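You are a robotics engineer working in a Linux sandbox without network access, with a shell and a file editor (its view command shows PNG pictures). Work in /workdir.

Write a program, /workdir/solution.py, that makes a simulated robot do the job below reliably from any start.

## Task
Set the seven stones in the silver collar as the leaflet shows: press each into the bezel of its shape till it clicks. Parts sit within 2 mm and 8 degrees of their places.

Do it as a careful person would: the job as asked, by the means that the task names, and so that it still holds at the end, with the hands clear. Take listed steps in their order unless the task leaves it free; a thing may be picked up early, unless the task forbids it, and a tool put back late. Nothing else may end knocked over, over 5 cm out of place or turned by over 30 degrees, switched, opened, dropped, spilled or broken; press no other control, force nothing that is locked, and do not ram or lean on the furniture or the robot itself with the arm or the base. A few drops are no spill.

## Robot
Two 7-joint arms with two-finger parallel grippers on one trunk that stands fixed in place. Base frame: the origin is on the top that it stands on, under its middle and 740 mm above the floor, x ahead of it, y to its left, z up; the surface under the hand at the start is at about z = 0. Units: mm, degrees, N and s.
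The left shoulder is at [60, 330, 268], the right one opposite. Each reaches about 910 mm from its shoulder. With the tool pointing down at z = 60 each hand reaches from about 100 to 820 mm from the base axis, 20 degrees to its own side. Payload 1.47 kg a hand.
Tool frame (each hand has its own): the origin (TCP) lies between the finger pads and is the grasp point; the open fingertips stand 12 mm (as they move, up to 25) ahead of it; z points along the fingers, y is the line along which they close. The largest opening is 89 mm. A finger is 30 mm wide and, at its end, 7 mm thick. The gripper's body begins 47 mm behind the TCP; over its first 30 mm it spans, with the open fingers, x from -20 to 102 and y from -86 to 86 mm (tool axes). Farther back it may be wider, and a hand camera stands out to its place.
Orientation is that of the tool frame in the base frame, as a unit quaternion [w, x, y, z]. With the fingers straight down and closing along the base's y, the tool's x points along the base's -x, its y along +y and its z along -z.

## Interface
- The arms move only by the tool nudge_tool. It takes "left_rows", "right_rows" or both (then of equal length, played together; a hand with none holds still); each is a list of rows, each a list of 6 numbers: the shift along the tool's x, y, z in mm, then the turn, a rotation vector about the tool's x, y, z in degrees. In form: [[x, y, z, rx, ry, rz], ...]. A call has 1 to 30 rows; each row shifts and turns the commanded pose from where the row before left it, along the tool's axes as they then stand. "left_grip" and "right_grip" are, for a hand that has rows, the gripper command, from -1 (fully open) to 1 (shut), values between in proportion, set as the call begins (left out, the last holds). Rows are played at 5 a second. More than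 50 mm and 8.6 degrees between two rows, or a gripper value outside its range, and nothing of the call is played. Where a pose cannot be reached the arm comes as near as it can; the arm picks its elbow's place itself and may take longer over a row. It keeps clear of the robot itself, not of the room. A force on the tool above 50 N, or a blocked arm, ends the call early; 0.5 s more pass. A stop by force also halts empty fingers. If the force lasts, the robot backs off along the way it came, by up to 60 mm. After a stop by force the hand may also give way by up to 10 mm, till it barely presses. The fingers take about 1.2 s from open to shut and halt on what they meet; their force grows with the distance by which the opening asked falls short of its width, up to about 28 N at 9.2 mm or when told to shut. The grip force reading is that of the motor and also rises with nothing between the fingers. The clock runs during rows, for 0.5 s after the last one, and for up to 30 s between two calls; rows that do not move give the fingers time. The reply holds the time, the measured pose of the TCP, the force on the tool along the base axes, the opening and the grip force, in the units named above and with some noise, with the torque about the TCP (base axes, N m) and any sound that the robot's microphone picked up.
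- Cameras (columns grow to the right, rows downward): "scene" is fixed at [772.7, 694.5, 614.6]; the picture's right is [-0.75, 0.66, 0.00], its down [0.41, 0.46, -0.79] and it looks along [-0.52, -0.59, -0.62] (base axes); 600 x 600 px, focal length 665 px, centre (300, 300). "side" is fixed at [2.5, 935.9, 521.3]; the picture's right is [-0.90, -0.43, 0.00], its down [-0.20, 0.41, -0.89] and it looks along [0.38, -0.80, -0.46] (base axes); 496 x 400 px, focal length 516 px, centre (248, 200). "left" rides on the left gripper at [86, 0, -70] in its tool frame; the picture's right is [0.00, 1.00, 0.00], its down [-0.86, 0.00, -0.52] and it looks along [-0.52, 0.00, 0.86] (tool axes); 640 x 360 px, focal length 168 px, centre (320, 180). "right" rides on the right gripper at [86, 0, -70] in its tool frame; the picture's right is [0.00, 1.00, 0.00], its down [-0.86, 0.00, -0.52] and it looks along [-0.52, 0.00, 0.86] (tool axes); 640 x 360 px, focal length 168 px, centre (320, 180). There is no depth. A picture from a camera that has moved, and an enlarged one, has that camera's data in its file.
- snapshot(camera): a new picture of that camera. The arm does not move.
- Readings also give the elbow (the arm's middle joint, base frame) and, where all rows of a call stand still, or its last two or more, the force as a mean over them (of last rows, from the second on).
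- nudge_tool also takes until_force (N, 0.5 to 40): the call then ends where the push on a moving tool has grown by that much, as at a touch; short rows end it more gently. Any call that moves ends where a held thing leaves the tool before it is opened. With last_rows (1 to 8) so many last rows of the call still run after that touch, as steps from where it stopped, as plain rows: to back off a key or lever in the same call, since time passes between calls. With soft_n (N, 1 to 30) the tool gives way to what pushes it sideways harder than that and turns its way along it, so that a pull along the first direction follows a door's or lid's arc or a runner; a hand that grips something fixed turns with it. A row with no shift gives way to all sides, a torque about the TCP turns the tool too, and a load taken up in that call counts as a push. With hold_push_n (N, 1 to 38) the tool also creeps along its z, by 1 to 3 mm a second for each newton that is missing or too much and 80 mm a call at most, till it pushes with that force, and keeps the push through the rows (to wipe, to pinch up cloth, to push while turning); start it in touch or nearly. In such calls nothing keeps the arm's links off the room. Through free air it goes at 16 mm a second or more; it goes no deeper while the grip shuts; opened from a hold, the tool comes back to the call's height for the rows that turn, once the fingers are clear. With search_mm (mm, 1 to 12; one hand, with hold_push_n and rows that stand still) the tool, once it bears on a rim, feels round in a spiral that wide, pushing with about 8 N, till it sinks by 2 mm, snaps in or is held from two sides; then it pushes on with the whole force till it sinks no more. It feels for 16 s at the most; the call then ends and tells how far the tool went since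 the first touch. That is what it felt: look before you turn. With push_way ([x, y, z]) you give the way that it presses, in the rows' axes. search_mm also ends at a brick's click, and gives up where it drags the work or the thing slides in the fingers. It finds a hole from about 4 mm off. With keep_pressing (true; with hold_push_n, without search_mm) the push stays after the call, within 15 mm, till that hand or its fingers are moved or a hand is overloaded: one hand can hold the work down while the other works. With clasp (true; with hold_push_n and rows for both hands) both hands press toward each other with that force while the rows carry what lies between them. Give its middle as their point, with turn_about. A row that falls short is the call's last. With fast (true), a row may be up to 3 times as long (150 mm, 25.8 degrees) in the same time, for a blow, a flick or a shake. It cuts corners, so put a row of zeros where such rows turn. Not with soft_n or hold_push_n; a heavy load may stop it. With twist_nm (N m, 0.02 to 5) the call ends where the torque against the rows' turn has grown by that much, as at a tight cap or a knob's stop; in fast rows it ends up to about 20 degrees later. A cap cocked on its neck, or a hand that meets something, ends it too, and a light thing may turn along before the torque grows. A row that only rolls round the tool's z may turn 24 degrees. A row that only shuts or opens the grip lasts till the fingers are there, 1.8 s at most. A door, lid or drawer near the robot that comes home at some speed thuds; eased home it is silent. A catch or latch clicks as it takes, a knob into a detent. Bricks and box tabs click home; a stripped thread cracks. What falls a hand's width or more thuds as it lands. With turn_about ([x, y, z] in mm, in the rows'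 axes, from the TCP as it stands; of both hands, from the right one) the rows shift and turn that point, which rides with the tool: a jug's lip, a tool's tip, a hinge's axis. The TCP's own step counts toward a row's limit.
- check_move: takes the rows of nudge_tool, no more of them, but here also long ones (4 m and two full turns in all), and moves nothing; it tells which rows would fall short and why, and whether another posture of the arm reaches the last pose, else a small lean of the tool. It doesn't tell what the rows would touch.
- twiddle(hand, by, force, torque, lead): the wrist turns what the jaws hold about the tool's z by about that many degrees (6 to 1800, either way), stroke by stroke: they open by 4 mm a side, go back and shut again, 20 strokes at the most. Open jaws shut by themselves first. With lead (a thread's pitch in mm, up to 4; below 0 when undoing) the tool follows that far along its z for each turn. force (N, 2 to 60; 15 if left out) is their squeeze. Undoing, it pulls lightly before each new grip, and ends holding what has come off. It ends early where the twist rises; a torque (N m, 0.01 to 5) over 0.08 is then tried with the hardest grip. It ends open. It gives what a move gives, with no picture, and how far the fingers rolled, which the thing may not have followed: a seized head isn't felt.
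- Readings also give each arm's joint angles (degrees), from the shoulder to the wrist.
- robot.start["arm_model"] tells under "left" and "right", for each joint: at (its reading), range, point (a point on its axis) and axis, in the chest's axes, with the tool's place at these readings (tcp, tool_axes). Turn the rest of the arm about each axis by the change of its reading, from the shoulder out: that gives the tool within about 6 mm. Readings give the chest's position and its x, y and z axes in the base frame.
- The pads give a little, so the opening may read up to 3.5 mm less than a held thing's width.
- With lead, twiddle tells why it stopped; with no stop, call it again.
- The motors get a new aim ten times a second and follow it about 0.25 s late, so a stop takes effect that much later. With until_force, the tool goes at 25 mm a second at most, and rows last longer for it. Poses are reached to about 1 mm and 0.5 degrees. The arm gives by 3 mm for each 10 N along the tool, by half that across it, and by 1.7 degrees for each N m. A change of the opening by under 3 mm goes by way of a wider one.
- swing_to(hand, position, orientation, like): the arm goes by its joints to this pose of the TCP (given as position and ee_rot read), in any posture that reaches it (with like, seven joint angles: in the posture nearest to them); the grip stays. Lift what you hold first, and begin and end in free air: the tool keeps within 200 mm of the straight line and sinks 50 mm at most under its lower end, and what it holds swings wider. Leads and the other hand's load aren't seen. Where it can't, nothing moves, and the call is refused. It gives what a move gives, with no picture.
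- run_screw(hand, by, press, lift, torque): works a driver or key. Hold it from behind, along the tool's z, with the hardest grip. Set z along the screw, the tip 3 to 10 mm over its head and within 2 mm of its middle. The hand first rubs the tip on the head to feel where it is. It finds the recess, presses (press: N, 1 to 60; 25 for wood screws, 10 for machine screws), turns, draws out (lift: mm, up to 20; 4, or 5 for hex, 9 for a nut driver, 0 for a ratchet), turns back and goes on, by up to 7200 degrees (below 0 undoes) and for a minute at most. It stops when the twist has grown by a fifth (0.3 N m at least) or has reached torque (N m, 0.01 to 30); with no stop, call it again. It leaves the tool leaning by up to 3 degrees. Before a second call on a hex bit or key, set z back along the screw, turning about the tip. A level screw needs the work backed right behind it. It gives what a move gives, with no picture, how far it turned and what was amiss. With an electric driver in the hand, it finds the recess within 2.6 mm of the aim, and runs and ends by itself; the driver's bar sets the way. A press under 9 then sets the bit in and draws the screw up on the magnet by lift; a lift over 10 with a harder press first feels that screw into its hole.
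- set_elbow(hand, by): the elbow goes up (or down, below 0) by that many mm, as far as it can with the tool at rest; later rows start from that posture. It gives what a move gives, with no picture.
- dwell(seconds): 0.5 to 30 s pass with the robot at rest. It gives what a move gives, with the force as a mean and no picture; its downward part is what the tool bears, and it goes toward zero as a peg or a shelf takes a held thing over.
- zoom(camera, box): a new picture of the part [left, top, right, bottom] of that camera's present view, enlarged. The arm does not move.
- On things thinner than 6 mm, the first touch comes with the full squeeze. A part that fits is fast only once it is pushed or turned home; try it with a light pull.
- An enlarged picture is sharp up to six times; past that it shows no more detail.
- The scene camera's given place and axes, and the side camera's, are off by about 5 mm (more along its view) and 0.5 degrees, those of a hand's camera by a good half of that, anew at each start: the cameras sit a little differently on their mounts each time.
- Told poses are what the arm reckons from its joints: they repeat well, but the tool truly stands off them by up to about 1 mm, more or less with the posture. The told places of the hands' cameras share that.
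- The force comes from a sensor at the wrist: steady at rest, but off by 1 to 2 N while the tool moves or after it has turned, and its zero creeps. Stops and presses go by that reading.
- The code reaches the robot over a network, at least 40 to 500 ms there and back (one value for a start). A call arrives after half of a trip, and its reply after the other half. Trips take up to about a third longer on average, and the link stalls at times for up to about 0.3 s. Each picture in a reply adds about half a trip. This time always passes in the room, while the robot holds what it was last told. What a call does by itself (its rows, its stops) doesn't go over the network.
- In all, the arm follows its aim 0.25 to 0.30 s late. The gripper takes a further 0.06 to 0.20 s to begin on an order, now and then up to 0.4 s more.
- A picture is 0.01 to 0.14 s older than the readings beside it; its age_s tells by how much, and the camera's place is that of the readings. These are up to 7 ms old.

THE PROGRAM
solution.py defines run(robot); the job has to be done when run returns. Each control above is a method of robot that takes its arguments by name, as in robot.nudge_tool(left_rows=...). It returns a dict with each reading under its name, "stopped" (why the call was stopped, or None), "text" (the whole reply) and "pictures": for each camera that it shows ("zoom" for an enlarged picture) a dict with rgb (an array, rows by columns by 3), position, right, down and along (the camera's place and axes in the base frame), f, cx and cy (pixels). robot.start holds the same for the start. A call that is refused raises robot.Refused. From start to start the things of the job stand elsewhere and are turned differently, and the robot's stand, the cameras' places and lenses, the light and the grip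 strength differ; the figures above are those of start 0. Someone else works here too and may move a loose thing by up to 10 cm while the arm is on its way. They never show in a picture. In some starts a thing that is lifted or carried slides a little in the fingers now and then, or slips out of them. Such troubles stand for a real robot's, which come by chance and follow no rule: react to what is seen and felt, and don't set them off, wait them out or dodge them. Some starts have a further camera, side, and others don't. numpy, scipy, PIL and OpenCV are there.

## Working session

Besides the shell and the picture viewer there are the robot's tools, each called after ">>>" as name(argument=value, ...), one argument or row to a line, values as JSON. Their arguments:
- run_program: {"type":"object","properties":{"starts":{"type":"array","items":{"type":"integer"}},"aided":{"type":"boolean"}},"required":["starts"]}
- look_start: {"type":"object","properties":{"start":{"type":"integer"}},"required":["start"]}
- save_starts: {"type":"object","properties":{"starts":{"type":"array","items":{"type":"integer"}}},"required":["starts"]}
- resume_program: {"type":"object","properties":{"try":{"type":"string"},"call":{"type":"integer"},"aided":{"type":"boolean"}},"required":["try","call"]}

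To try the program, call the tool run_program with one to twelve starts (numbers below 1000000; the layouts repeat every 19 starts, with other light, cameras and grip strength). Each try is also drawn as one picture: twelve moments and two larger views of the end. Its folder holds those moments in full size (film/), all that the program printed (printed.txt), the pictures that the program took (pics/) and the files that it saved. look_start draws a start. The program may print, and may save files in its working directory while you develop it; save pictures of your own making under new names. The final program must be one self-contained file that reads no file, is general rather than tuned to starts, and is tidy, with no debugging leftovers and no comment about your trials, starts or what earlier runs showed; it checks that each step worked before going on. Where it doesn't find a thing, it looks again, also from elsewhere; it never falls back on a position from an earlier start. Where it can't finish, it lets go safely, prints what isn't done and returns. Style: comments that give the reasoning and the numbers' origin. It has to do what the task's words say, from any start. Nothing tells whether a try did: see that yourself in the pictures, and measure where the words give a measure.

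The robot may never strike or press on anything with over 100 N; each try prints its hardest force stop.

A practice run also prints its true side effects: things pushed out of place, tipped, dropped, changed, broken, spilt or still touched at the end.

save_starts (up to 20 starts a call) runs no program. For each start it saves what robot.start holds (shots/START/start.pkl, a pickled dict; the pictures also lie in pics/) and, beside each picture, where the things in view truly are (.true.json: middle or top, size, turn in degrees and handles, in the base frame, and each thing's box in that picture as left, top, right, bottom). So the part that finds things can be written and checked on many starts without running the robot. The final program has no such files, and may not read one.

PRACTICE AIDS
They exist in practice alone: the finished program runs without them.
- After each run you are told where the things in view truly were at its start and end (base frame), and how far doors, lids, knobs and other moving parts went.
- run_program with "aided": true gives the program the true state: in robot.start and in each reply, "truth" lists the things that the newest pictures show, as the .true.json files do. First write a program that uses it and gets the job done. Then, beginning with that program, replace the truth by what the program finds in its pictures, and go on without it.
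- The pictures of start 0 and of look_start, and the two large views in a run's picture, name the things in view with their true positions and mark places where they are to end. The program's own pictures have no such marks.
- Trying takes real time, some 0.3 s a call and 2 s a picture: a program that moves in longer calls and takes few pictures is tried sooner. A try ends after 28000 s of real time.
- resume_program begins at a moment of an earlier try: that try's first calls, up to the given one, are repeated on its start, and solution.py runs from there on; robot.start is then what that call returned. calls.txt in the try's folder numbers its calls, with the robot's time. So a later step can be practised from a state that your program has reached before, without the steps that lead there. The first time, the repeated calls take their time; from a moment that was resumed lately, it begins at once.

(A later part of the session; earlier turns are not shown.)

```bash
    def can_hold(self, pose, site, opening, headroom=None):
        """A quick test of one pose, come to from an easy upright one."""
        terms = self.to_terms(pose)
        if abs(terms[3]) > 150:
            return False
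        easy = np.r_[380, terms[1], 150, terms[3], 0, 0]
        joints = np.array([terms[1] * np.sign(self.axes[0, 2]), -10, 0, 143, 0, 47, terms[3] * self.roll_sign])
        points = place(pose, np.vstack([finger_points(opening, opening), HOUSING]))
        if not site.clear_of_robot(points):
            return False
        halfway = self.posture(self.from_terms((easy + terms) / 2), joints, site)
        return self.follow([pose], joints if halfway is None else halfway, site, opening, headroom) is not None

    def rows_for(self, poses):
        return [step_between(a, b).tolist() for a, b in zip([self.aim] + poses, poses)]

    def confirms(self, poses):
        """Whether the robot itself finds all these poses in reach."""
        picks = np.unique(np.linspace(0, len(poses) - 1, 30).round().astype(int))
        try:
            reply = self.robot.check_move(**{self.side + "_rows": self.rows_for([poses[i] for i in picks])})
        except self.robot.Refused:
            return False
        return "fall short" not in reply["text"]

    # Moving

    def nudge(self, rows, opening=None, **options):
        """Play rows. Returns whether all were played out; if not, the aim is where the tool got."""
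        if opening is not None:
            options[self.side + "_grip"] = float(np.clip(1 - 2 * opening / OPEN, -1, 1))
        self.reply = self.robot.nudge_tool(**{self.side + "_rows": rows}, **options)
        self.listen(self.reply)
        done = not self.reply["stopped"] and "out of reach" not in self.reply["text"]
        if not done or "hold_push_n" in options:
            self.aim = self.pose
        return done

    def travel(self, poses, opening=None):
        for first in range(0, len(poses), 29):
            part = poses[first:first + 29]
            if not self.nudge(self.rows_for(part) + STILL, opening):
                raise Setback(f"the {self.side} arm did not get there ({self.reply['stopped'] or 'out of reach'})")
            self.aim = part[-1]

    def line(self, goal, pace=25):
        step = step_between(self.aim, goal)
        count = int(max(norm(step[:3]) / pace, norm(step[3:]) / 6)) + 1
        return [self.aim @ frame(step[:3] * i / count, step[3:] * i / count) for i in range(1, count + 1)]

    def feel_to(self, goal, force=5):
        """Go slowly, ending at a touch. Returns how far short of the goal that was."""
        if self.nudge(self.rows_for(self.line(goal, 3)), until_force=force):
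            self.aim = goal
        return norm(self.aim[:3, 3] - goal[:3, 3])

    def settle(self, tolerance):
        """Take out what the tool lags its aim by. Small steps overshoot, so each is cut short."""
        for _ in range(3):
            miss = step_between(self.pose, self.aim)
            if norm(miss[:3]) < tolerance and norm(miss[3:]) < .5 or norm(miss[:3]) > 10:
                break
            self.nudge([(.7 * miss).tolist()] + STILL)

    def grip(self, opening):
        self.nudge(STILL, opening)

    def rise(self, z):
        if self.aim[2, 3] < z - 1:
            self.travel(self.line(raised(self.aim, z - self.aim[2, 3])))

    def leave_start(self):
        """Go to rest by way of a height at which nothing on the table is in the way."""
        start = self.to_terms(self.aim)
        start[3] = self.roll_sign * self.joints[6] + wrap(start[3] - self.roll_sign * self.joints[6])
        above = np.r_[start[:2], max(start[2], 360), start[3:]]
        self.travel(self.stretch([start, above, self.to_terms(self.rest)]), OPEN)

    def go(self, goal, site, opening=OPEN):
        """Take the empty hand there. Returns False, without moving, if there is no way."""
        found = self.route(self.aim, goal, self.joints, site, max(opening, self.opening), 4)
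        if found is None or not self.confirms(found[0]):
            return False
        self.travel(found[0], opening)
        return True


E
cat > 4_job.py <<'E'
# ---------------------------------------------------------------- the job

class Job:
    def __init__(self, robot):
        self.robot = robot
        self.arms = [Arm(robot, "left"), Arm(robot, "right")]
        self.site = None

    def overview(self):
        table = lattice([0, 420, 850], [-520, 0, 520], [0])
        return [arm.look(table[table[:, 1] * arm.shoulder[1] >= 0]) for arm in self.arms]

    def note_stones(self, views):
        sightings = [found for view in views for found in spot_stones(view, self.site)]
        stones = []
        for kind, middle, weight in sorted(sightings, key=lambda found: -found[2]):
            same = [stone for stone in stones if stone.kind == kind and norm(stone.middle - middle) < 17]
            if same:
                same[0].weight += weight
            else:
                stones.append(Stone(kind, middle, weight))
        self.site.stones = stones
        self.site.redraw()

    def calibrate(self, arm):
        site = self.site
        walls = [seat.wall for seat in SEATS]
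        middle = place(site.collar, [35, 0, 0])
        outward = bearing(middle[:2] - arm.shoulder)
        views = []
        for roll in np.array([110, 35, -35, -110]) * np.sign(arm.shoulder[1]):
            pose = level(*middle[:2] - 40 * heading(outward + roll), 115, outward + roll) @ DOWN
            if arm.go(pose, site):
                views.append(arm.look(place(site.collar, at_height(PLATE[PLATE[:, 0] < 95], 0))))

        def to_cameras(x):
            collar = site.collar @ level(x[0], x[1], 0, x[2])
            return [inv(frame(x[3:6], x[6:9])) @ view.from_base @ frame(slack[:3]) @ collar @ frame(turn=slack[3:])
                    for view, slack in zip(views, x[9:].reshape(-1, 6))]

        spread = [10, 10, 5, 4, 4, 4, .2, .2, .2] + [.1, .1, .1, .02, .02, .02] * len(views)
        x, share = fit_edges(views, walls, to_cameras, spread, (9, 7, 5, 3, 1.5, .8, .8), gold_edge)
        site.collar = site.board = site.collar @ level(x[0], x[1], 0, x[2])
        arm.mount = arm.mount @ frame(x[3:6], x[6:9])
        site.redraw()

    def viewpoints(self, arm, middle):
        outward = bearing(middle[:2] - arm.shoulder)
        for back, roll in product((15, 60, 110), range(-120, 121, 20)):
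            way = heading(outward + roll)
            out = middle[:2] + back * way - arm.shoulder
            pose = arm.from_terms([norm(out), bearing(out), max(middle[2], 12) + 62 + .4 * back,
                                   wrap(outward + roll - bearing(out)), 0, arm.easy_lean(norm(out))])
            u, v = arm.lens.pixels(place(inv(pose @ CAMERA), middle)) - arm.lens.centre
            if not (abs(u) < 200 and -140 < v < 0 or abs(u) < 30 and 0 <= v < 90):
                continue
            foot = middle + np.r_[10 * way, -3]
            eye = place(pose, CAMERA[:3, 3])
            sight = foot + np.outer(np.arange(4, 50, 2), (eye - foot) / norm(eye - foot))
            yield pose, roll, back + 200 * (self.site.headroom(sight) < 0)

    def study(self, arm, stone):
        site = self.site
        site.redraw(without=stone)
        views, rolls = [], []
        for _ in range(2):
            now = arm.to_terms(arm.aim)[3]

            def cost(option):
                _, roll, penalty = option
                if not rolls:
                    return penalty + .2 * abs(roll - now) + .5 * abs(abs(roll) - 40)
                return penalty + 2 * abs(abs(roll - rolls[0]) - 80) + .2 * abs(roll)

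            for pose, roll, _ in sorted(self.viewpoints(arm, stone.middle), key=cost):
                if all(abs(roll - other) >= 40 for other in rolls) and arm.can_hold(pose, site, OPEN, 8) and arm.go(pose, site):
                    break
            else:
                raise Setback("no viewpoint")
            rolls.append(roll)
            views.append(arm.look(stone.middle + lattice([-20, 20], [-20, 20], [-8, 8])))
        site.note_mats(views, stone)
        site.redraw(without=stone)
        return measure_stone(views, stone.kind, stone.middle, site)


def run(robot):
    job = Job(robot)
    for arm in job.arms:
        arm.leave_start()
    views = job.overview()
    collar = find_board(views)
    site = job.site = Site(collar, find_leaflet(views, collar), [arm.shoulder for arm in job.arms])
    job.note_stones(views)
    for arm in job.arms:
        job.calibrate(arm)
        P = place(site.collar, [*DISC_MIDDLE, 0])
        arm.go(level(P[0], P[1], 62, 0) @ DOWN, site, 20)
        arm.travel(arm.line(raised(arm.aim, -7)))
        arm.nudge(STILL * 8, hold_push_n=4)
        log('touch', arm.side, arm.pose[:3, 3], arm.reply[arm.side + '_ft_force'])
        arm.rise(90)
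        for stone in site.stones:
            if (stone.middle[1] > 0) == (arm.side == 'left'):
                try:
                    job.study(arm, stone)
                except Setback as e:
                    log('SETBACK', stone, e)
        log('rest', arm.go(arm.rest, site), arm.joints)
E
cat > hooks.py <<'E'


# ======== development hooks
import pickle as _pk, time as _time, traceback as _tb, os as _os
np.set_printoptions(precision=2, suppress=True, linewidth=200)
_LOG = open('log.txt', 'w'); _S = {'truth': {}, 't': 0, 'n': 0, 'rec': [], 'data': []}
def log(*a): print(f"[{_S['n']} {_S['t']:.0f}s]", *a, file=_LOG, flush=True)
def _strip(r):
    r = dict(r); r['pictures'] = {c: dict(p, rgb=cv2.imencode('.png', np.asarray(p['rgb']))[1]) for c, p in r.get('pictures', {}).items()}
    return r
class _Rec:
    def __init__(s, robot):
        s._r = robot; s.start = robot.start; s.Refused = robot.Refused; _S['rec'].append(('start', {}, _strip(s.start))); _S['truth'] = s.start.get('truth') or []; _S['truth0'] = _S['truth']
    def __getattr__(s, name):
        def call(**k):
            _S['n'] += 1
            try: r = getattr(s._r, name)(**k)
            except s.Refused as e:
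                log('REFUSED', name, e); _S['rec'].append((name, k, str(e))); raise
            _S['rec'].append((name, k, _strip(r))); _S['t'] = r.get('time', _S['t'])
            if r.get('pictures'): _S['truth'] = r.get('truth') or []
            if name == 'check_move':
                if 'fall short' in r['text']: log('  check:', r['text'][:200])
            elif name != 'zoom':
                h = 'left' if 'left_rows' in k or k.get('hand') == 'left' else 'right'
                ex = {a[:40]: b for a, b in r.items() if not (a.startswith(('left_', 'right_', 'stopped ')) or a in ('text', 'truth', 'pictures', 'time', 'chest position', 'chest axes') or 'allow' in a) and b is not None}
                log('   .', name[:5], h[0], len(k.get(h + '_rows', [])), {a: round(b, 2) for a, b in k.items() if isinstance(b, (int, float))} or '', r[h + '_position'], 'F', r[h + '_ft_force'], 'w', r[h + '_grip_width'], 'q', [round(x) for x in r[h + '_joint angles']], ex or '')
            elif r.get('heard'): log('heard', r['heard'])
            return r
        return call
def _true(name, p=None, key='truth'):
    c = [t for t in _S[key] if name in t['name']]
    return min(c, key=lambda t: 0 if p is None else norm(np.array(t['centre']) - p)) if c else None
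def _cmp(kind, T):
    c = place(T, [-5 if kind == 'teardrop' else 0, 0, 6.3]); t = _true(kind, c)
    s = f'{kind} {c} yaw {bearing(T[:, 0]):.1f} tilt {tilt_of(T):.1f}'
    if t: s += f" | err {c - t['centre']} dyaw {0 if kind == 'round' else wrap(bearing(T[:, 0]) - t['yaw'] - (45 if kind == 'square' else 90), SYMMETRY[kind]):.1f} truetilt {t['tilt']}"
    return s
_vi = View.__init__
def _vinit(s, picture, *a):
    _vi(s, picture, *a); s.n = _S['n']; s.args = a; s.rgb = picture['rgb']
View.__init__ = _vinit
def _wrap(owner, name, after):
    g = globals() if owner is None else None
    f = g[name] if g else getattr(owner, name, None)
    if f is None: return
    def w(*a, **k):
        t0 = _time.process_time()
        try: r = f(*a, **k)
        except Setback as e:
            log('SETBACK in', name, e); raise
        _S['cpu'] = round(_time.process_time() - t0, 1); after(r, *a, **k); return r
    if g: g[name] = w
    else: setattr(owner, name, w)
_wrap(None, 'best_match', lambda r, *a: log('  match', r[0][:3, 3], round(bearing(r[0][:, 0]), 1), round(r[1], 2), 'cpu', _S['cpu']))
def _lf(r, *a):
    t = _true('leaflet', key='truth0')
    if t and r is not None: log('leaflet err', place(r, [96.5, 0, 133]) - t['centre'], round(wrap(bearing(r[:, 0]) - 90 - t['yaw']), 1))
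_wrap(None, 'find_leaflet', _lf)
_wrap(None, 'fit_edges', lambda r, v, b, t, s, re, st: log('  gold' if st is gold_edge else '    edges', r[0][:9 if st is gold_edge else 6], round(r[1], 2)))
def _ms(r, views, kind, near, site):
    log('STONE', _cmp(kind, r) if r is not None else (kind, near, None), 'cpu', _S['cpu'])
    i, j = site.cells(near)
    _S['data'].append(dict(views=[(v.n, v.args, np.packbits(v.hidden)) for v in views], kind=kind, near=near.copy(), truth=_true(kind, near), collar=site.collar, leaflet=site.leaflet, filled=[SEATS.index(s) for s in site.filled], result=r))
_wrap(None, 'measure_stone', _ms)
def _ns(r, job, *a, **k):
    out = []
    for s in job.site.stones:
        t = _true(s.kind, s.middle) ; out.append(f"{s.kind[:2]}({s.middle[0]:.0f},{s.middle[1]:.0f}) w{s.weight:.0f}" + (f" e{norm(s.middle - t['centre']):.0f}" if t else ''))
    log('stones', len(out), ', '.join(out))
_wrap(Job, 'note_stones', _ns)
_wrap(Job, 'calibrate', lambda r, job, arm: log('calib', arm.side, job.site.collar[:3, 3], round(bearing(job.site.collar[:, 0]), 2), step_between(np.eye(4), arm.mount)))
#MORE
_run = run
def run(robot):
    t0 = _time.time()
    try: _run(_Rec(robot))
    except Exception: log('CRASH', _tb.format_exc()); print('CRASH')
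    log('end real', round(_time.time() - t0), 'cpu', round(_time.process_time()))
    _pk.dump((_S['rec'], _S['data']), open('rec.pkl', 'wb'))
E
cat > /workdir/dev/build.sh <<'E'
cd /workdir; cat src/[1-9]_*.py > solution.py
[ "$1" = final ] || cat src/hooks.py >> solution.py
python3 -m py_compile solution.py
E
bash /workdir/dev/build.sh
```

```text
(no output)
```

>>> run_program(
  starts=[0],
  aided=true,
)

```text
start 0: the program ran to its end; ended at 148 s after 86 calls; force stops 0; side effects: none; picture: runs/006_start0/film.png
truly, at the start (base frame, mm): teardrop stone middle [461.0, -115.0, 11.0], turned 149.0 degrees; oval stone middle [454.0, 466.0, 6.0], turned -167.0 degrees; oval stone middle [369.0, -165.0, 10.0], turned 110.0 degrees; square stone middle [169.0, 432.0, 9.0], turned 1.0 degrees; square stone middle [223.0, 44.0, 6.0], turned -77.0 degrees; round stone middle [209.0, 198.0, 6.0], turned -171.0 degrees; round stone middle [186.0, 151.0, 6.0], turned 50.0 degrees; beige stone mat middle [412.0, -99.0, 3.0], turned -111.0 degrees; silver collar middle [363.0, 170.0, 25.0], turned -90.0 degrees; leaflet middle [597.0, 224.0, 133.0], turned -86.0 degrees; beige stone mat middle [254.0, 431.0, 3.0], turned -66.0 degrees
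truly, at the end (base frame, mm): teardrop stone middle [461.0, -115.0, 11.0], turned 149.0 degrees; oval stone middle [454.0, 466.0, 6.0], turned -167.0 degrees; oval stone middle [369.0, -165.0, 10.0], turned 110.0 degrees; square stone middle [97.0, 472.0, 6.0], turned -6.0 degrees; square stone middle [223.0, 44.0, 6.0], turned -77.0 degrees; round stone middle [209.0, 198.0, 6.0], turned -171.0 degrees; round stone middle [186.0, 151.0, 6.0], turned 50.0 degrees; silver collar middle [363.0, 170.0, 25.0], turned -90.0 degrees; leaflet middle [597.0, 224.0, 133.0], turned -86.0 degrees; beige stone mat middle [254.0, 431.0, 3.0], turned -66.0 degrees
```

```bash
cd /workdir; grep -v '   \. \|  edges' runs/006_start0/log.txt | cut -c1-250
```

```text
[6 19s]   match [372.89 174.73  24.  ] 0.8 2.48 cpu 0.4
[6 19s]   match [ 856.89 -286.34   24.  ] 90.6 1.14 cpu 0.3
[6 19s]   match [ 788.81 -422.97   24.  ] -125.7 0.75 cpu 0.3
[6 19s]   match [503.73 220.54   0.  ] 3.9 0.8 cpu 0.3
[6 19s] leaflet err [3.01 3.12 0.  ] -0.1
[6 19s] stones 7 ov(454,471) w17 e6, sq(169,436) w17 e4, ov(366,-163) w11 e4, te(458,-114) w10 e4, sq(219,44) w15 e5, ro(186,157) w7 e7, ro(208,205) w6 e8
[18 38s]   gold [-2.98 -3.77 -0.86 -1.26  4.1   2.55  0.02  0.09  0.05] 0.83
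[18 38s] calib left [301.48 169.91  24.  ] -0.02 [-1.26  4.1   2.55  0.02  0.09  0.05]
[22 48s] touch left [390.9 169.5  52.5] [0.0, -0.5, 3.4]
[29 58s] STONE oval [455.55 465.91   6.5 ] yaw 103.1 tilt 0.0 | err [ 1.55 -0.09  0.5 ] dyaw 0.1 truetilt 0 cpu 0.2
[35 67s] STONE ('square', array([169.29, 436.48,   9.  ]), None) cpu 0.0
[41 77s] STONE square [223.05  44.68   4.65] yaw 57.6 tilt 0.0 | err [ 0.05  0.68 -1.35] dyaw -0.4 truetilt 0 cpu 0.2
[47 84s] STONE round [186.67 150.49   6.31] yaw 22.6 tilt 0.0 | err [ 0.67 -0.51  0.31] dyaw 0.0 truetilt 0 cpu 0.1
[53 92s] STONE round [208.91 197.95   5.61] yaw -39.1 tilt 0.0 | err [-0.09 -0.05 -0.39] dyaw 0.0 truetilt 0 cpu 0.1
[55 96s] rest True [ 30.3 -37.6 -17.4 116.1 -11.  100.1 104.6]
[67 115s]   gold [ 0.2   0.64  0.58  0.15  1.09  6.48  0.02 -0.34 -0.23] 0.82
[67 115s] calib right [301.68 170.55  24.  ] 0.56 [ 0.15  1.09  6.48  0.02 -0.34 -0.23]
[71 126s] touch right [389.3 171.7  52.5] [-1.9, -1.8, 3.6]
[78 135s] STONE oval [ 370.03 -164.78    9.19] yaw 16.9 tilt 19.6 | err [ 1.03  0.22 -0.81] dyaw -3.1 truetilt 19 cpu 0.2
[84 143s] STONE teardrop [ 461.5  -114.89    9.51] yaw -119.7 tilt 0.0 | err [ 0.5   0.11 -1.49] dyaw 1.3 truetilt 0 cpu 0.3
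[86 148s] rest True [  1.3 -35.4  -1.1 117.5  -0.5  97.8  90.4]
[86 148s] end real 135 cpu 5
```

```bash
cd /workdir && cat src/1_model.py
```

```text
"""Set the seven stones in the silver collar, in the leaflet's order.

Both hands look over the table from above and calibrate their cameras on the
collar. Then each stone is measured from close by, gripped high on its wall,
lined up with its bezel by sight and pressed in till it clicks. A stone that
cannot be gripped that way where it lies is first laid on the flat disc in the
middle of the board. Units: mm, degrees, N. A pose is a 4 x 4 matrix.
"""
from dataclasses import dataclass, field
from itertools import product

import cv2
import numpy as np
from numpy.linalg import inv, norm
from scipy.ndimage import gaussian_filter1d, map_coordinates
from scipy.spatial.transform import Rotation


class Setback(Exception):
    """A step did not work out; the job looks again and tries anew."""


# ---------------------------------------------------------------- geometry

def frame(shift=(0, 0, 0), turn=(0, 0, 0)):
    pose = np.eye(4)
    pose[:3, :3] = cv2.Rodrigues(np.radians(np.asarray(turn, float)))[0]
    pose[:3, 3] = shift
    return pose


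def level(x, y, z, yaw):
    return frame((x, y, z), (0, 0, yaw))


def raised(pose, height):
    return frame((0, 0, height)) @ pose


def place(pose, points):
    return np.asarray(points, float) @ pose[:3, :3].T + pose[:3, 3]


def step_between(a, b):
    """The shift and turn that lead from pose a to pose b, in a's axes."""
    step = inv(a) @ b
    return np.r_[step[:3, 3], Rotation.from_matrix(step[:3, :3]).as_rotvec(degrees=True)]


def turn_onto(a, b):
    """The shortest turn that takes direction a to direction b."""
    axis = np.cross(a, b)
    return axis / max(norm(axis), 1e-9) * np.degrees(np.arctan2(norm(axis), np.dot(a, b)))


def bearing(vector):
    return np.degrees(np.arctan2(vector[1], vector[0]))


def heading(angle):
    angle = np.radians(angle)
    return np.stack([np.cos(angle), np.sin(angle)], -1)


def wrap(angle, period=360):
    return (angle + period / 2) % period - period / 2


def tilt_of(pose):
    return np.degrees(np.arccos(np.clip(pose[2, 2], -1, 1)))


def at_height(outline, z):
    return np.c_[outline, np.full(len(outline), float(z))]


def lattice(*axes):
    return np.stack(np.meshgrid(*axes, indexing="ij"), -1).reshape(-1, len(axes)).astype(float)


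def solve(misfit, x, spread, rounds=5):
    """Gauss-Newton with Cauchy weights; spread is how far each unknown may stray from 0."""
    prior = np.diag(1 / np.square(spread, dtype=float))
    for _ in range(rounds):
        r = misfit(x)
        slope = np.stack([(misfit(x + d) - r) / 1e-3 for d in 1e-3 * np.eye(len(x))], 1)
        weighted = slope.T / (1 + r * r)
        x = x - np.linalg.solve(weighted @ slope + prior, weighted @ r + prior @ x)
    return x


# ---------------------------------------------------------------- the parts
# All sizes are the parts' own, measured in close pictures and by touch.

NORMALS = heading(np.arange(3.75, 360, 7.5))
WALL, TOP = 8.5, 12.6       # a stone is an upright wall with a low dome on it
MIDDLE = np.array([0, 0, 6.0])
RIM, RIM_WIDTH = 3.5, 1.8   # a bezel's height, and how much wider it is than its stone
SYMMETRY = {"teardrop": 360, "oval": 180, "square": 90, "round": 15}


def outline_of(kind):
    """For each of NORMALS, the stone's outermost point that way."""
    if kind == "round":
        return 9 * NORMALS
    if kind == "oval":
        return NORMALS * [14 ** 2, 10 ** 2] / norm(NORMALS * [14, 10], axis=1)[:, None]
    if kind == "square":    # 21 wide, with corners of radius 3
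        return 7.5 * np.sign(NORMALS) + 3 * NORMALS
    belly, point = 13.5 * NORMALS, 3 * NORMALS - [20.5, 0]
    return np.where(((point - belly) * NORMALS).sum(1, keepdims=True) > 0, point, belly)


def body_of(outline):
    dome = [at_height(outline * c, WALL + (TOP - WALL) * s) for c, s in heading(np.arange(0, 90, 20))]
    return np.vstack([at_height(outline, 0)] + dome)


OUTLINE = {kind: outline_of(kind) for kind in SYMMETRY}
BODY = {kind: body_of(OUTLINE[kind]) for kind in SYMMETRY}


class Seat:
    """A bezel: the pose of its stone and its own outer wall, in the collar's frame."""

    def __init__(self, kind, x, y, yaw=0):
        self.kind, self.pose = kind, level(x, y, 0, yaw)
        outer = OUTLINE[kind] + RIM_WIDTH * NORMALS
        self.wall = place(self.pose, np.vstack([at_height(outer, 0), at_height(outer, RIM)]))
        self.stone = place(self.pose, BODY[kind])


# The collar's frame lies on the floor of the teardrop's bezel, with x toward the
# neck opening. The seats are listed in the order of the leaflet's steps.
SEATS = [Seat("teardrop", 0, 0),
         Seat("oval", 8.8, 40.9), Seat("oval", 8.8, -40.9),
         Seat("square", 36.7, 66.9, 45), Seat("square", 36.7, -66.9, 45),
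         Seat("round", 68.5, 76.2), Seat("round", 68.5, -76.2)]
FLOOR, BOARD_TOP, DISC_TOP, MAT_TOP = 24.0, 21.6, 25.4, 5.0     # heights over the table
BOARD = lattice([-48, 185], [-127, 127])
PLATE = NORMALS * [89, 95.5] + [58, 0]
DISC_MIDDLE, DISC_RADIUS = np.array([88.0, 0]), 60
PINS = [3.5 * NORMALS + [-1.5, side * 77] for side in (1, -1)]

# The leaflet's frame lies in the middle of its foot, with x toward its back.
LEAFLET_HALF, LEAFLET_DEPTH, LEAFLET_TOP, LEAFLET_RUN = 210, 193, 265, 153
LEAFLET = np.array([(x, y, z) for y in (-LEAFLET_HALF, LEAFLET_HALF)
                    for x, z in ((0, 0), (LEAFLET_DEPTH, 0), (LEAFLET_RUN, LEAFLET_TOP))], float)

# ---------------------------------------------------------------- the hand

OPEN = 88.9
DOWN = frame(turn=(180, 0, 0))      # fingers down, camera toward +x
# The hand camera's nominal place in the tool's frame, from the robot's description.
CAMERA = np.array([[0, -.855, -.519, 86], [1, 0, 0, 0], [0, -.519, .855, -70], [0, 0, 0, 1]])
HOUSING = np.vstack([lattice([-38, 0, 38], [-30, 0, 30], [-150, -100, -55]),
                     lattice([-20, 20], [-60, 60], [-150, -100, -55]),
                     lattice([65, 88, 110], [-24, 0, 24], [-110, -85, -60])])


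def tip_length(opening):
    """How far the fingertips stand ahead of the TCP: they swing on links 55 long."""
    return np.sqrt(55 ** 2 - (opening / 2 - 9) ** 2) - 29.7


def finger_points(shut, opened, margin=0):
    """Points on all that the two fingers sweep between two openings, in the tool's frame."""
    tip, wide = tip_length(shut), 15 + margin
    # A finger is 30 wide with rounded corners, 7 thick at its end and thicker from 18 up.
    edge = [(x, 0) for x in np.linspace(4 - wide, wide - 4, 9)]
    edge += [(side * (wide - cut), up) for side in (1, -1) for cut, up in ((1.2, 1.2), (0, 4), (0, 10))]
    end = [(x, y, tip - up) for x, up in edge for y in np.linspace(shut / 2, opened / 2 + 7 + margin, 5)]
    root = [(x, opened / 2 + out + margin, tip - up)
            for x in (-wide, 0, wide) for out, up in ((14, 18), (25, 38), (42, 68))]
    one = np.array(end + root)
    return np.vstack([one, one * [1, -1, 1]])


def finger_blocks(opening):
    """Convex blocks that cover the fingers in the hand's own picture."""
    tip, half = tip_length(opening), opening / 2
    blocks = [lattice([-16, 16], [half - .4, half + 8], [-50, tip + .5]),
              lattice([-16, 16], [half, half + 15], [-50, tip - 14]),
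              lattice([-18, 18], [half, half + 45], [-50, tip - 34])]
    return [block * [1, side, 1] for block in blocks for side in (1, -1)]
```

```bash
cd /workdir && cat src/2_vision.py
```

```text
# ---------------------------------------------------------------- pictures
# A pixel's tint is (log red/green, log blue/green, log green), less that of the
# green table in the same camera. That takes out the camera's and the light's cast.

TABLE, PAPER, WOOD, VELVET, SILVER = (0, 0), (.25, .02), (.33, -.17), (.12, .24), (.22, .08)
STONE_TINT = {      # each limit lies about halfway between the stone and its nearest background
    "teardrop": lambda red, blue: (red < -.16) & (blue > -.12) & (blue < .36),
    "oval": lambda red, blue: (red > .55) & (blue > -.1 - .3 * red),
    "square": lambda red, blue: (blue > .43) & (red < .35),
    "round": lambda red, blue: (red > .36) & (blue < -.36) & (blue < -.1 - .4 * red),
}


class View:
    """A picture, its camera, and a mask of what is known to stand in the way."""

    def __init__(self, picture, table_tint=0, mount=np.eye(4)):
        told = np.eye(4)
        told[:3] = np.stack([picture[key] for key in ("right", "down", "along", "position")], 1)
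        self.pose = told @ mount
        self.from_base = inv(self.pose)
        self.f, self.centre = picture["f"], np.array([picture["cx"], picture["cy"]]) - .5
        smooth = cv2.GaussianBlur(np.asarray(picture["rgb"], np.float32), (0, 0), .7)
        red, green, blue = np.log(smooth + 6).transpose(2, 0, 1)    # + 6 calms the grain in the dark
        self.tint = np.dstack([red - green, blue - green, green]) - np.float32(table_tint)
        self.hidden = np.zeros(red.shape, bool)

    def pixels(self, in_camera):
        return self.centre + self.f * in_camera[..., :2] / np.maximum(in_camera[..., 2:], 1)

    def project(self, points):
        return self.pixels(place(self.from_base, points))

    def scale_at(self, point):
        """Pixels per mm there."""
        return self.f / max(place(self.from_base, point)[2], 1)

    def rays(self, pixels):
        flat = (np.asarray(pixels, float) - self.centre) / self.f
        rays = flat @ self.pose[:3, :2].T + self.pose[:3, 2]
        return rays / norm(rays, axis=-1, keepdims=True)

    def cover(self, bodies):
        """The pixels that these convex bodies cover."""
        mask = np.zeros(self.hidden.shape, np.uint8)
        for body in bodies:
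            corners = np.clip(self.project(body), -2e4, 2e4).round().astype(np.int32)
            cv2.fillConvexPoly(mask, cv2.convexHull(corners), 1)
        return mask > 0

    def read(self, image, pixels):
        """The image's values at these pixels; nan where hidden or outside the picture."""
        image = np.where(self.hidden, np.nan, image)
        return map_coordinates(image, [pixels[..., 1], pixels[..., 0]], order=1, cval=np.nan)

    def likeness(self, tint, tolerance=.09):
        return np.exp(-np.square(self.tint[..., :2] - tint).sum(-1) / tolerance ** 2)

    def stone_mask(self, kind):
        return STONE_TINT[kind](self.tint[..., 0], self.tint[..., 1]) & ~self.hidden


def best_match(views, patches, origin, xs, ys, yaws):
    """Search a level thing's pose about origin, coarse to fine. Returns it and its score.

    A patch is (points on the thing, the tint to be seen there, a weight).
    """
    maps = [[view.likeness(tint) for view in views] for _, tint, _ in patches]
    axes = [np.asarray(axis, float) for axis in (xs, ys, yaws)]
    for _ in range(3):
        tried = lattice(*axes)
        poses = np.array([origin @ level(x, y, 0, yaw) for x, y, yaw in tried])
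        score = 0
        for (points, _, weight), images in zip(patches, maps):
            moved = points @ poses[:, :3, :3].transpose(0, 2, 1) + poses[:, None, :3, 3]
            seen = np.hstack([view.read(image, view.project(moved)) for view, image in zip(views, images)])
            # What is mostly out of sight must not win by a few lucky points.
            score = score + weight * np.nansum(seen, 1) / np.maximum(np.isfinite(seen).sum(1), len(points))
        best = np.argmax(score)
        axes = [at + (axis[1] - axis[0]) * np.linspace(-1.5, 1.5, 9) for at, axis in zip(tried[best], axes)]
    return poses[best], score[best]


def find_board(views):
    """The collar's rough pose, from the pattern of velvet, wood and silver; or None."""
    grid = lattice(np.arange(60, 900, 5), np.arange(-700, 700, 5), [BOARD_TOP])
    velvet = np.fmax.reduce([view.read(view.likeness(VELVET), view.project(grid)) for view in views])
    share = cv2.blur(np.nan_to_num(velvet).reshape(-1, 280), (40, 40)).ravel()
    cloth = lattice(np.arange(-34, 178, 14), np.arange(-98, 99, 14))
    silver = ((norm((cloth - PLATE.mean(0)) / np.ptp(PLATE, axis=0), axis=1) < .5)
              & (norm(cloth - DISC_MIDDLE, axis=1) > DISC_RADIUS) & (cloth[:, 0] < DISC_MIDDLE[0]))
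    patches = [(at_height(cloth[silver], 0), SILVER, 1), (at_height(cloth[~silver], 0), VELVET, 1),
               (lattice(np.arange(-25, 170, 15), [-119, 119], [-4]), WOOD, 1)]
    found = []
    for _ in range(3):      # the room holds other bluish surfaces too
        x, y, _ = grid[np.argmax(share)]
        share[norm(grid[:, :2] - [x, y], axis=1) < 200] = 0
        middle = np.r_[BOARD.mean(0), 0]
        centred = [(points - middle, tint, weight) for points, tint, weight in patches]
        near = np.arange(-36, 37, 9)
        pose, score = best_match(views, centred, frame((x, y, FLOOR)), near, near, np.arange(0, 360, 6))
        found.append((score, pose @ frame(-middle)))
    score, pose = max(found, key=lambda item: item[0])
    return pose if score > 1.2 else None


def find_leaflet(views, collar):
    """The leaflet's pose behind the collar: paper inside its lower edges, none outside; or None."""
    def border(inset):
        foot = [(inset, y) for y in np.linspace(-200, 200, 15)]
        sides = [(up, side * (LEAFLET_HALF - inset)) for side in (1, -1) for up in (15, 40, 65, 90)]
        slope = np.array([LEAFLET_RUN, 0, LEAFLET_TOP]) / np.hypot(LEAFLET_RUN, LEAFLET_TOP)
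        return np.array([(slope * up if up > 0 else np.array([up, 0, 0])) + [0, y, 0] for up, y in foot + sides])

    patches = [(border(4), PAPER, 1), (border(-5), PAPER, -1), (border(18), TABLE, -1)]
    pose, score = best_match(views, patches, raised(collar, -FLOOR), np.arange(150, 381, 10),
                             np.arange(-260, 261, 13), np.arange(-28, 29, 4))
    return pose if score > .35 else None


def spot_stones(view, site):
    """All blobs of a stone's colour and size: (kind, middle, how telling the sighting is)."""
    known = [place(site.leaflet, LEAFLET)]     # it has stones printed on it
    known += [place(site.collar, np.vstack([seat.stone, seat.wall])) for seat in site.filled]
    free = ~view.cover(known)
    plain = np.maximum(view.likeness(TABLE, .13), view.likeness(PAPER, .13))
    eye, found = view.pose[:3, 3], []
    for kind, outline in OUTLINE.items():
        mask = (view.stone_mask(kind) & free).astype(np.uint8)
        if kind == "round":     # the bezels have its colour, but are thin
            size = int(np.clip(5 * view.scale_at(site.collar[:3, 3]), 2, 25)) | 1
            thick = cv2.morphologyEx(mask, cv2.MORPH_OPEN, cv2.getStructuringElement(cv2.MORPH_ELLIPSE, (size, size)))
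            mask = np.where(view.cover([site.board_block()]), thick, mask)
        _, _, stats, middles = cv2.connectedComponentsWithStats(mask)
        for count, middle in zip(stats[1:, cv2.CC_STAT_AREA], middles[1:]):
            ray = view.rays(middle)
            if count < 6 or ray[2] > -.25:
                continue
            point = eye + ray * (FLOOR + 7 - eye[2]) / ray[2]
            on_board = site.on_board(point, -3)
            if not on_board:
                point = eye + ray * (9 - eye[2]) / ray[2]
            area = count / view.scale_at(point) ** 2 * (ray @ view.pose[:3, 2])
            size = area / cv2.contourArea(outline.astype(np.float32))
            around = view.read(plain, view.project(at_height(point[:2] + 30 * NORMALS, 2)))
            if .35 < size < 2.4 and site.in_reach(point) and (on_board or np.mean(around > .4) > .25):
                found.append((kind, point, np.sqrt(count) * min(size, 1)))
    return found


# ---------------------------------------------------------------- fitting outlines

EDGE_NOISE = .15    # mm: about a pixel of an enlarged hand picture


def gold_edge(red, blue, _light):
    """Along lines that lead outward: where yellow ends."""
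    return -gaussian_filter1d(np.clip(red - blue, 0, 1.1), 2, order=1)


def stone_edge(kind):
    def strength(red, blue, light):
        """Along lines that lead outward: sharp changes, with none of the stone's colour beyond.

        Colour alone won't do: the polished walls mirror what they stand on.
        """
        change = norm([gaussian_filter1d(c, 1.5, order=1) for c in (red, blue, .5 * light)], axis=0)
        own = STONE_TINT[kind](red, blue)
        beyond = np.cumsum(own[:, ::-1], 1)[:, ::-1]
        return change / (1 + np.square(beyond / 8))
    return strength


def find_edges(view, body, to_camera, reach, strength):
    """Points on a convex body's outline, their normals, and the edges found within reach of them."""
    flat = view.pixels(place(to_camera, body))
    hull = cv2.convexHull(flat.astype(np.float32), returnPoints=False)[:, 0]
    hull = np.r_[hull, hull[0]]
    scale = view.f / max(place(to_camera, body.mean(0))[2], 30)
    sides = np.diff(flat[hull], axis=0)
    run = np.r_[0, np.cumsum(norm(sides, axis=1))]
    stops = np.linspace(0, run[-1], 64, endpoint=False)
    points = np.stack([np.interp(stops, run, axis) for axis in body[hull].T], 1)
    normals = sides[np.searchsorted(run, stops, "right") - 1, ::-1] * [1, -1]
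    normals /= norm(normals, axis=1, keepdims=True)
    offsets = np.arange(-reach * scale - 1, reach * scale + 1.1, .5)
    lines = view.pixels(place(to_camera, points))[:, None] + offsets[:, None] * normals[:, None]
    tints = np.array([view.read(view.tint[..., c], lines) for c in range(3)])
    seen = np.isfinite(tints).all((0, 2))
    edges = strength(*np.nan_to_num(tints)) * np.exp(-.5 * np.square(offsets / offsets[0]))
    targets = lines[np.arange(len(lines)), edges.argmax(1)]
    # A line with no more than grain on it counts as a miss, far enough off to have no pull.
    faint = edges.max(1) < .008
    targets[faint] += 30 * scale * normals[faint]
    return points[seen], normals[seen] / scale, targets[seen]


def fit_edges(views, bodies, to_cameras, spread, reaches, strength):
    """Fit the unknowns x of to_cameras(x), the bodies' pose in each view, to the edges seen.

    Returns x and the share of the visible outline that then lies on an edge.
    """
    x = np.zeros(len(spread))
    for reach in reaches:
        found = [[np.concatenate(part) for part in zip(*(find_edges(view, body, pose, reach, strength)
                                                         for body in bodies))]
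                 for view, pose in zip(views, to_cameras(x))]

        def misfit(x, found=found):
            return np.concatenate([((view.pixels(place(pose, points)) - targets) * normals).sum(1)
                                   for view, pose, (points, normals, targets) in zip(views, to_cameras(x), found)])

        if len(misfit(x)) < 12:
            return x, 0
        noise = max(EDGE_NOISE, reach / 5)
        x = solve(lambda x: misfit(x) / noise, x, spread)
    return x, np.mean(abs(misfit(x)) < 2 * EDGE_NOISE)


def stone_blob(view, kind, near, site):
    """The convex outline of the stone that shows closest to that point, as rays; or None."""
    scale = view.scale_at(near)
    filled = view.cover([place(site.collar, seat.stone) for seat in site.filled])
    mask = (view.stone_mask(kind) & ~filled).astype(np.uint8)
    # Closing mends highlights; opening removes the bezels and what they mirror.
    for operation, mm in ((cv2.MORPH_CLOSE, .6), (cv2.MORPH_OPEN, 5 if site.on_board(near, 0) else 1.5)):
        size = int(mm * scale) | 1
        mask = cv2.morphologyEx(mask, operation, cv2.getStructuringElement(cv2.MORPH_ELLIPSE, (size, size)))
    blobs = [blob[:, 0] for blob in cv2.findContours(mask, cv2.RETR_EXTERNAL, cv2.CHAIN_APPROX_NONE)[0]
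             if cv2.contourArea(blob) > 90 * scale ** 2]
    if not blobs:
        return None
    blob = min(blobs, key=lambda blob: norm(blob.mean(0) - view.project(near)))
    return view.rays(cv2.convexHull(blob)[:, 0])


def rough_poses(views, blobs, kind):
    """The poses that best explain the blobs: one upright, one on its side, one upside down."""
    eyes = [view.pose[:3, 3] for view in views]
    sights = [(blob.min(0) + blob.max(0)) / norm(blob.min(0) + blob.max(0)) for blob in blobs]
    across = [np.eye(3) - np.outer(sight, sight) for sight in sights]
    middle = np.linalg.solve(sum(across), sum(a @ eye for a, eye in zip(across, eyes)))
    cameras = [inv(frame(eye, turn_onto([0, 0, 1], sight))) for eye, sight in zip(eyes, sights)]

    def extents(points, eye):
        """How far the points' outline reaches along each of NORMALS, in mm at the stone."""
        return (points[:, :2] / points[:, 2:] @ NORMALS.T).max(0) * norm(middle - eye)

    seen = np.array([extents(blob @ camera[:3, :3].T, eye) for blob, camera, eye in zip(blobs, cameras, eyes)])
    body = BODY[kind] - MIDDLE

    def misfit(pose):
        gaps = np.array([extents(place(camera @ pose, body), eye) for camera, eye in zip(cameras, eyes)]) - seen
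        shifts = gaps @ NORMALS * 2 / len(NORMALS)      # each view may be off as a whole
        return np.r_[(gaps - shifts @ NORMALS.T).ravel() / .4, shifts.ravel()]

    poses = []
    for tilts in ((0, 15, 30), (60, 90, 120), (155, 180)):
        tried = [frame(middle, np.r_[tilt * heading(way), 0]) @ level(0, 0, 0, spin) for tilt in tilts
                 for way in np.linspace(0, 360, 1 + int(18 * np.sin(np.radians(tilt))), endpoint=False)
                 for spin in range(0, SYMMETRY[kind], 15)]
        start = min(tried, key=lambda pose: np.log1p(np.square(misfit(pose) / 2)).sum())
        x = solve(lambda x: misfit(start @ frame(x[:3], x[3:])), np.zeros(6), [5, 5, 5, 15, 15, 15])
        poses.append(start @ frame(x[:3], x[3:]) @ frame(-MIDDLE))
    return poses


def refine_stone(views, kind, pose, spread, reaches):
    """Fit a stone's pose to its edges; spread is the doubt in its six degrees of freedom."""
    def moved(x):
        return pose @ frame(MIDDLE + x[:3], x[3:6]) @ frame(-MIDDLE)

    def to_cameras(x):      # the arm's own error differs a little from view to view
        return [view.from_base @ frame(slack) @ moved(x) for view, slack in zip(views, x[6:].reshape(-1, 3))]

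    slack = [.3 if len(views) > 1 else .001] * 3 * len(views)
    x, share = fit_edges(views, [BODY[kind]], to_cameras, list(spread) + slack, reaches, stone_edge(kind))
    return moved(x), share


def measure_stone(views, kind, near, site):
    """The full pose of the stone seen near that point from two or more sides; or None."""
    blobs = [stone_blob(view, kind, near, site) for view in views]
    if any(blob is None for blob in blobs):
        return None
    fits = [refine_stone(views, kind, pose, [3, 3, 3, 10, 10, 10], (2, 1.2, .7, .7))
            for pose in rough_poses(views, blobs, kind)]
    free = fits[0][0]
    flat = level(*place(free, MIDDLE) - MIDDLE, bearing(free[:, 0]))
    fits.append(refine_stone(views, kind, flat, [3, 3, 3, .001, .001, 10], (2, 1.2, .7, .7)))
    # Stones mostly lie flat, seldom overturned, and never float.
    merits = [share + bonus - .05 * max(site.misfit_to_ground(place(pose, BODY[kind])) - 1.2, 0)
              for (pose, share), bonus in zip(fits, (0, -.08, -.08, .06))]
    pose, share = fits[np.argmax(merits)]
    return pose if share > .45 else None
```

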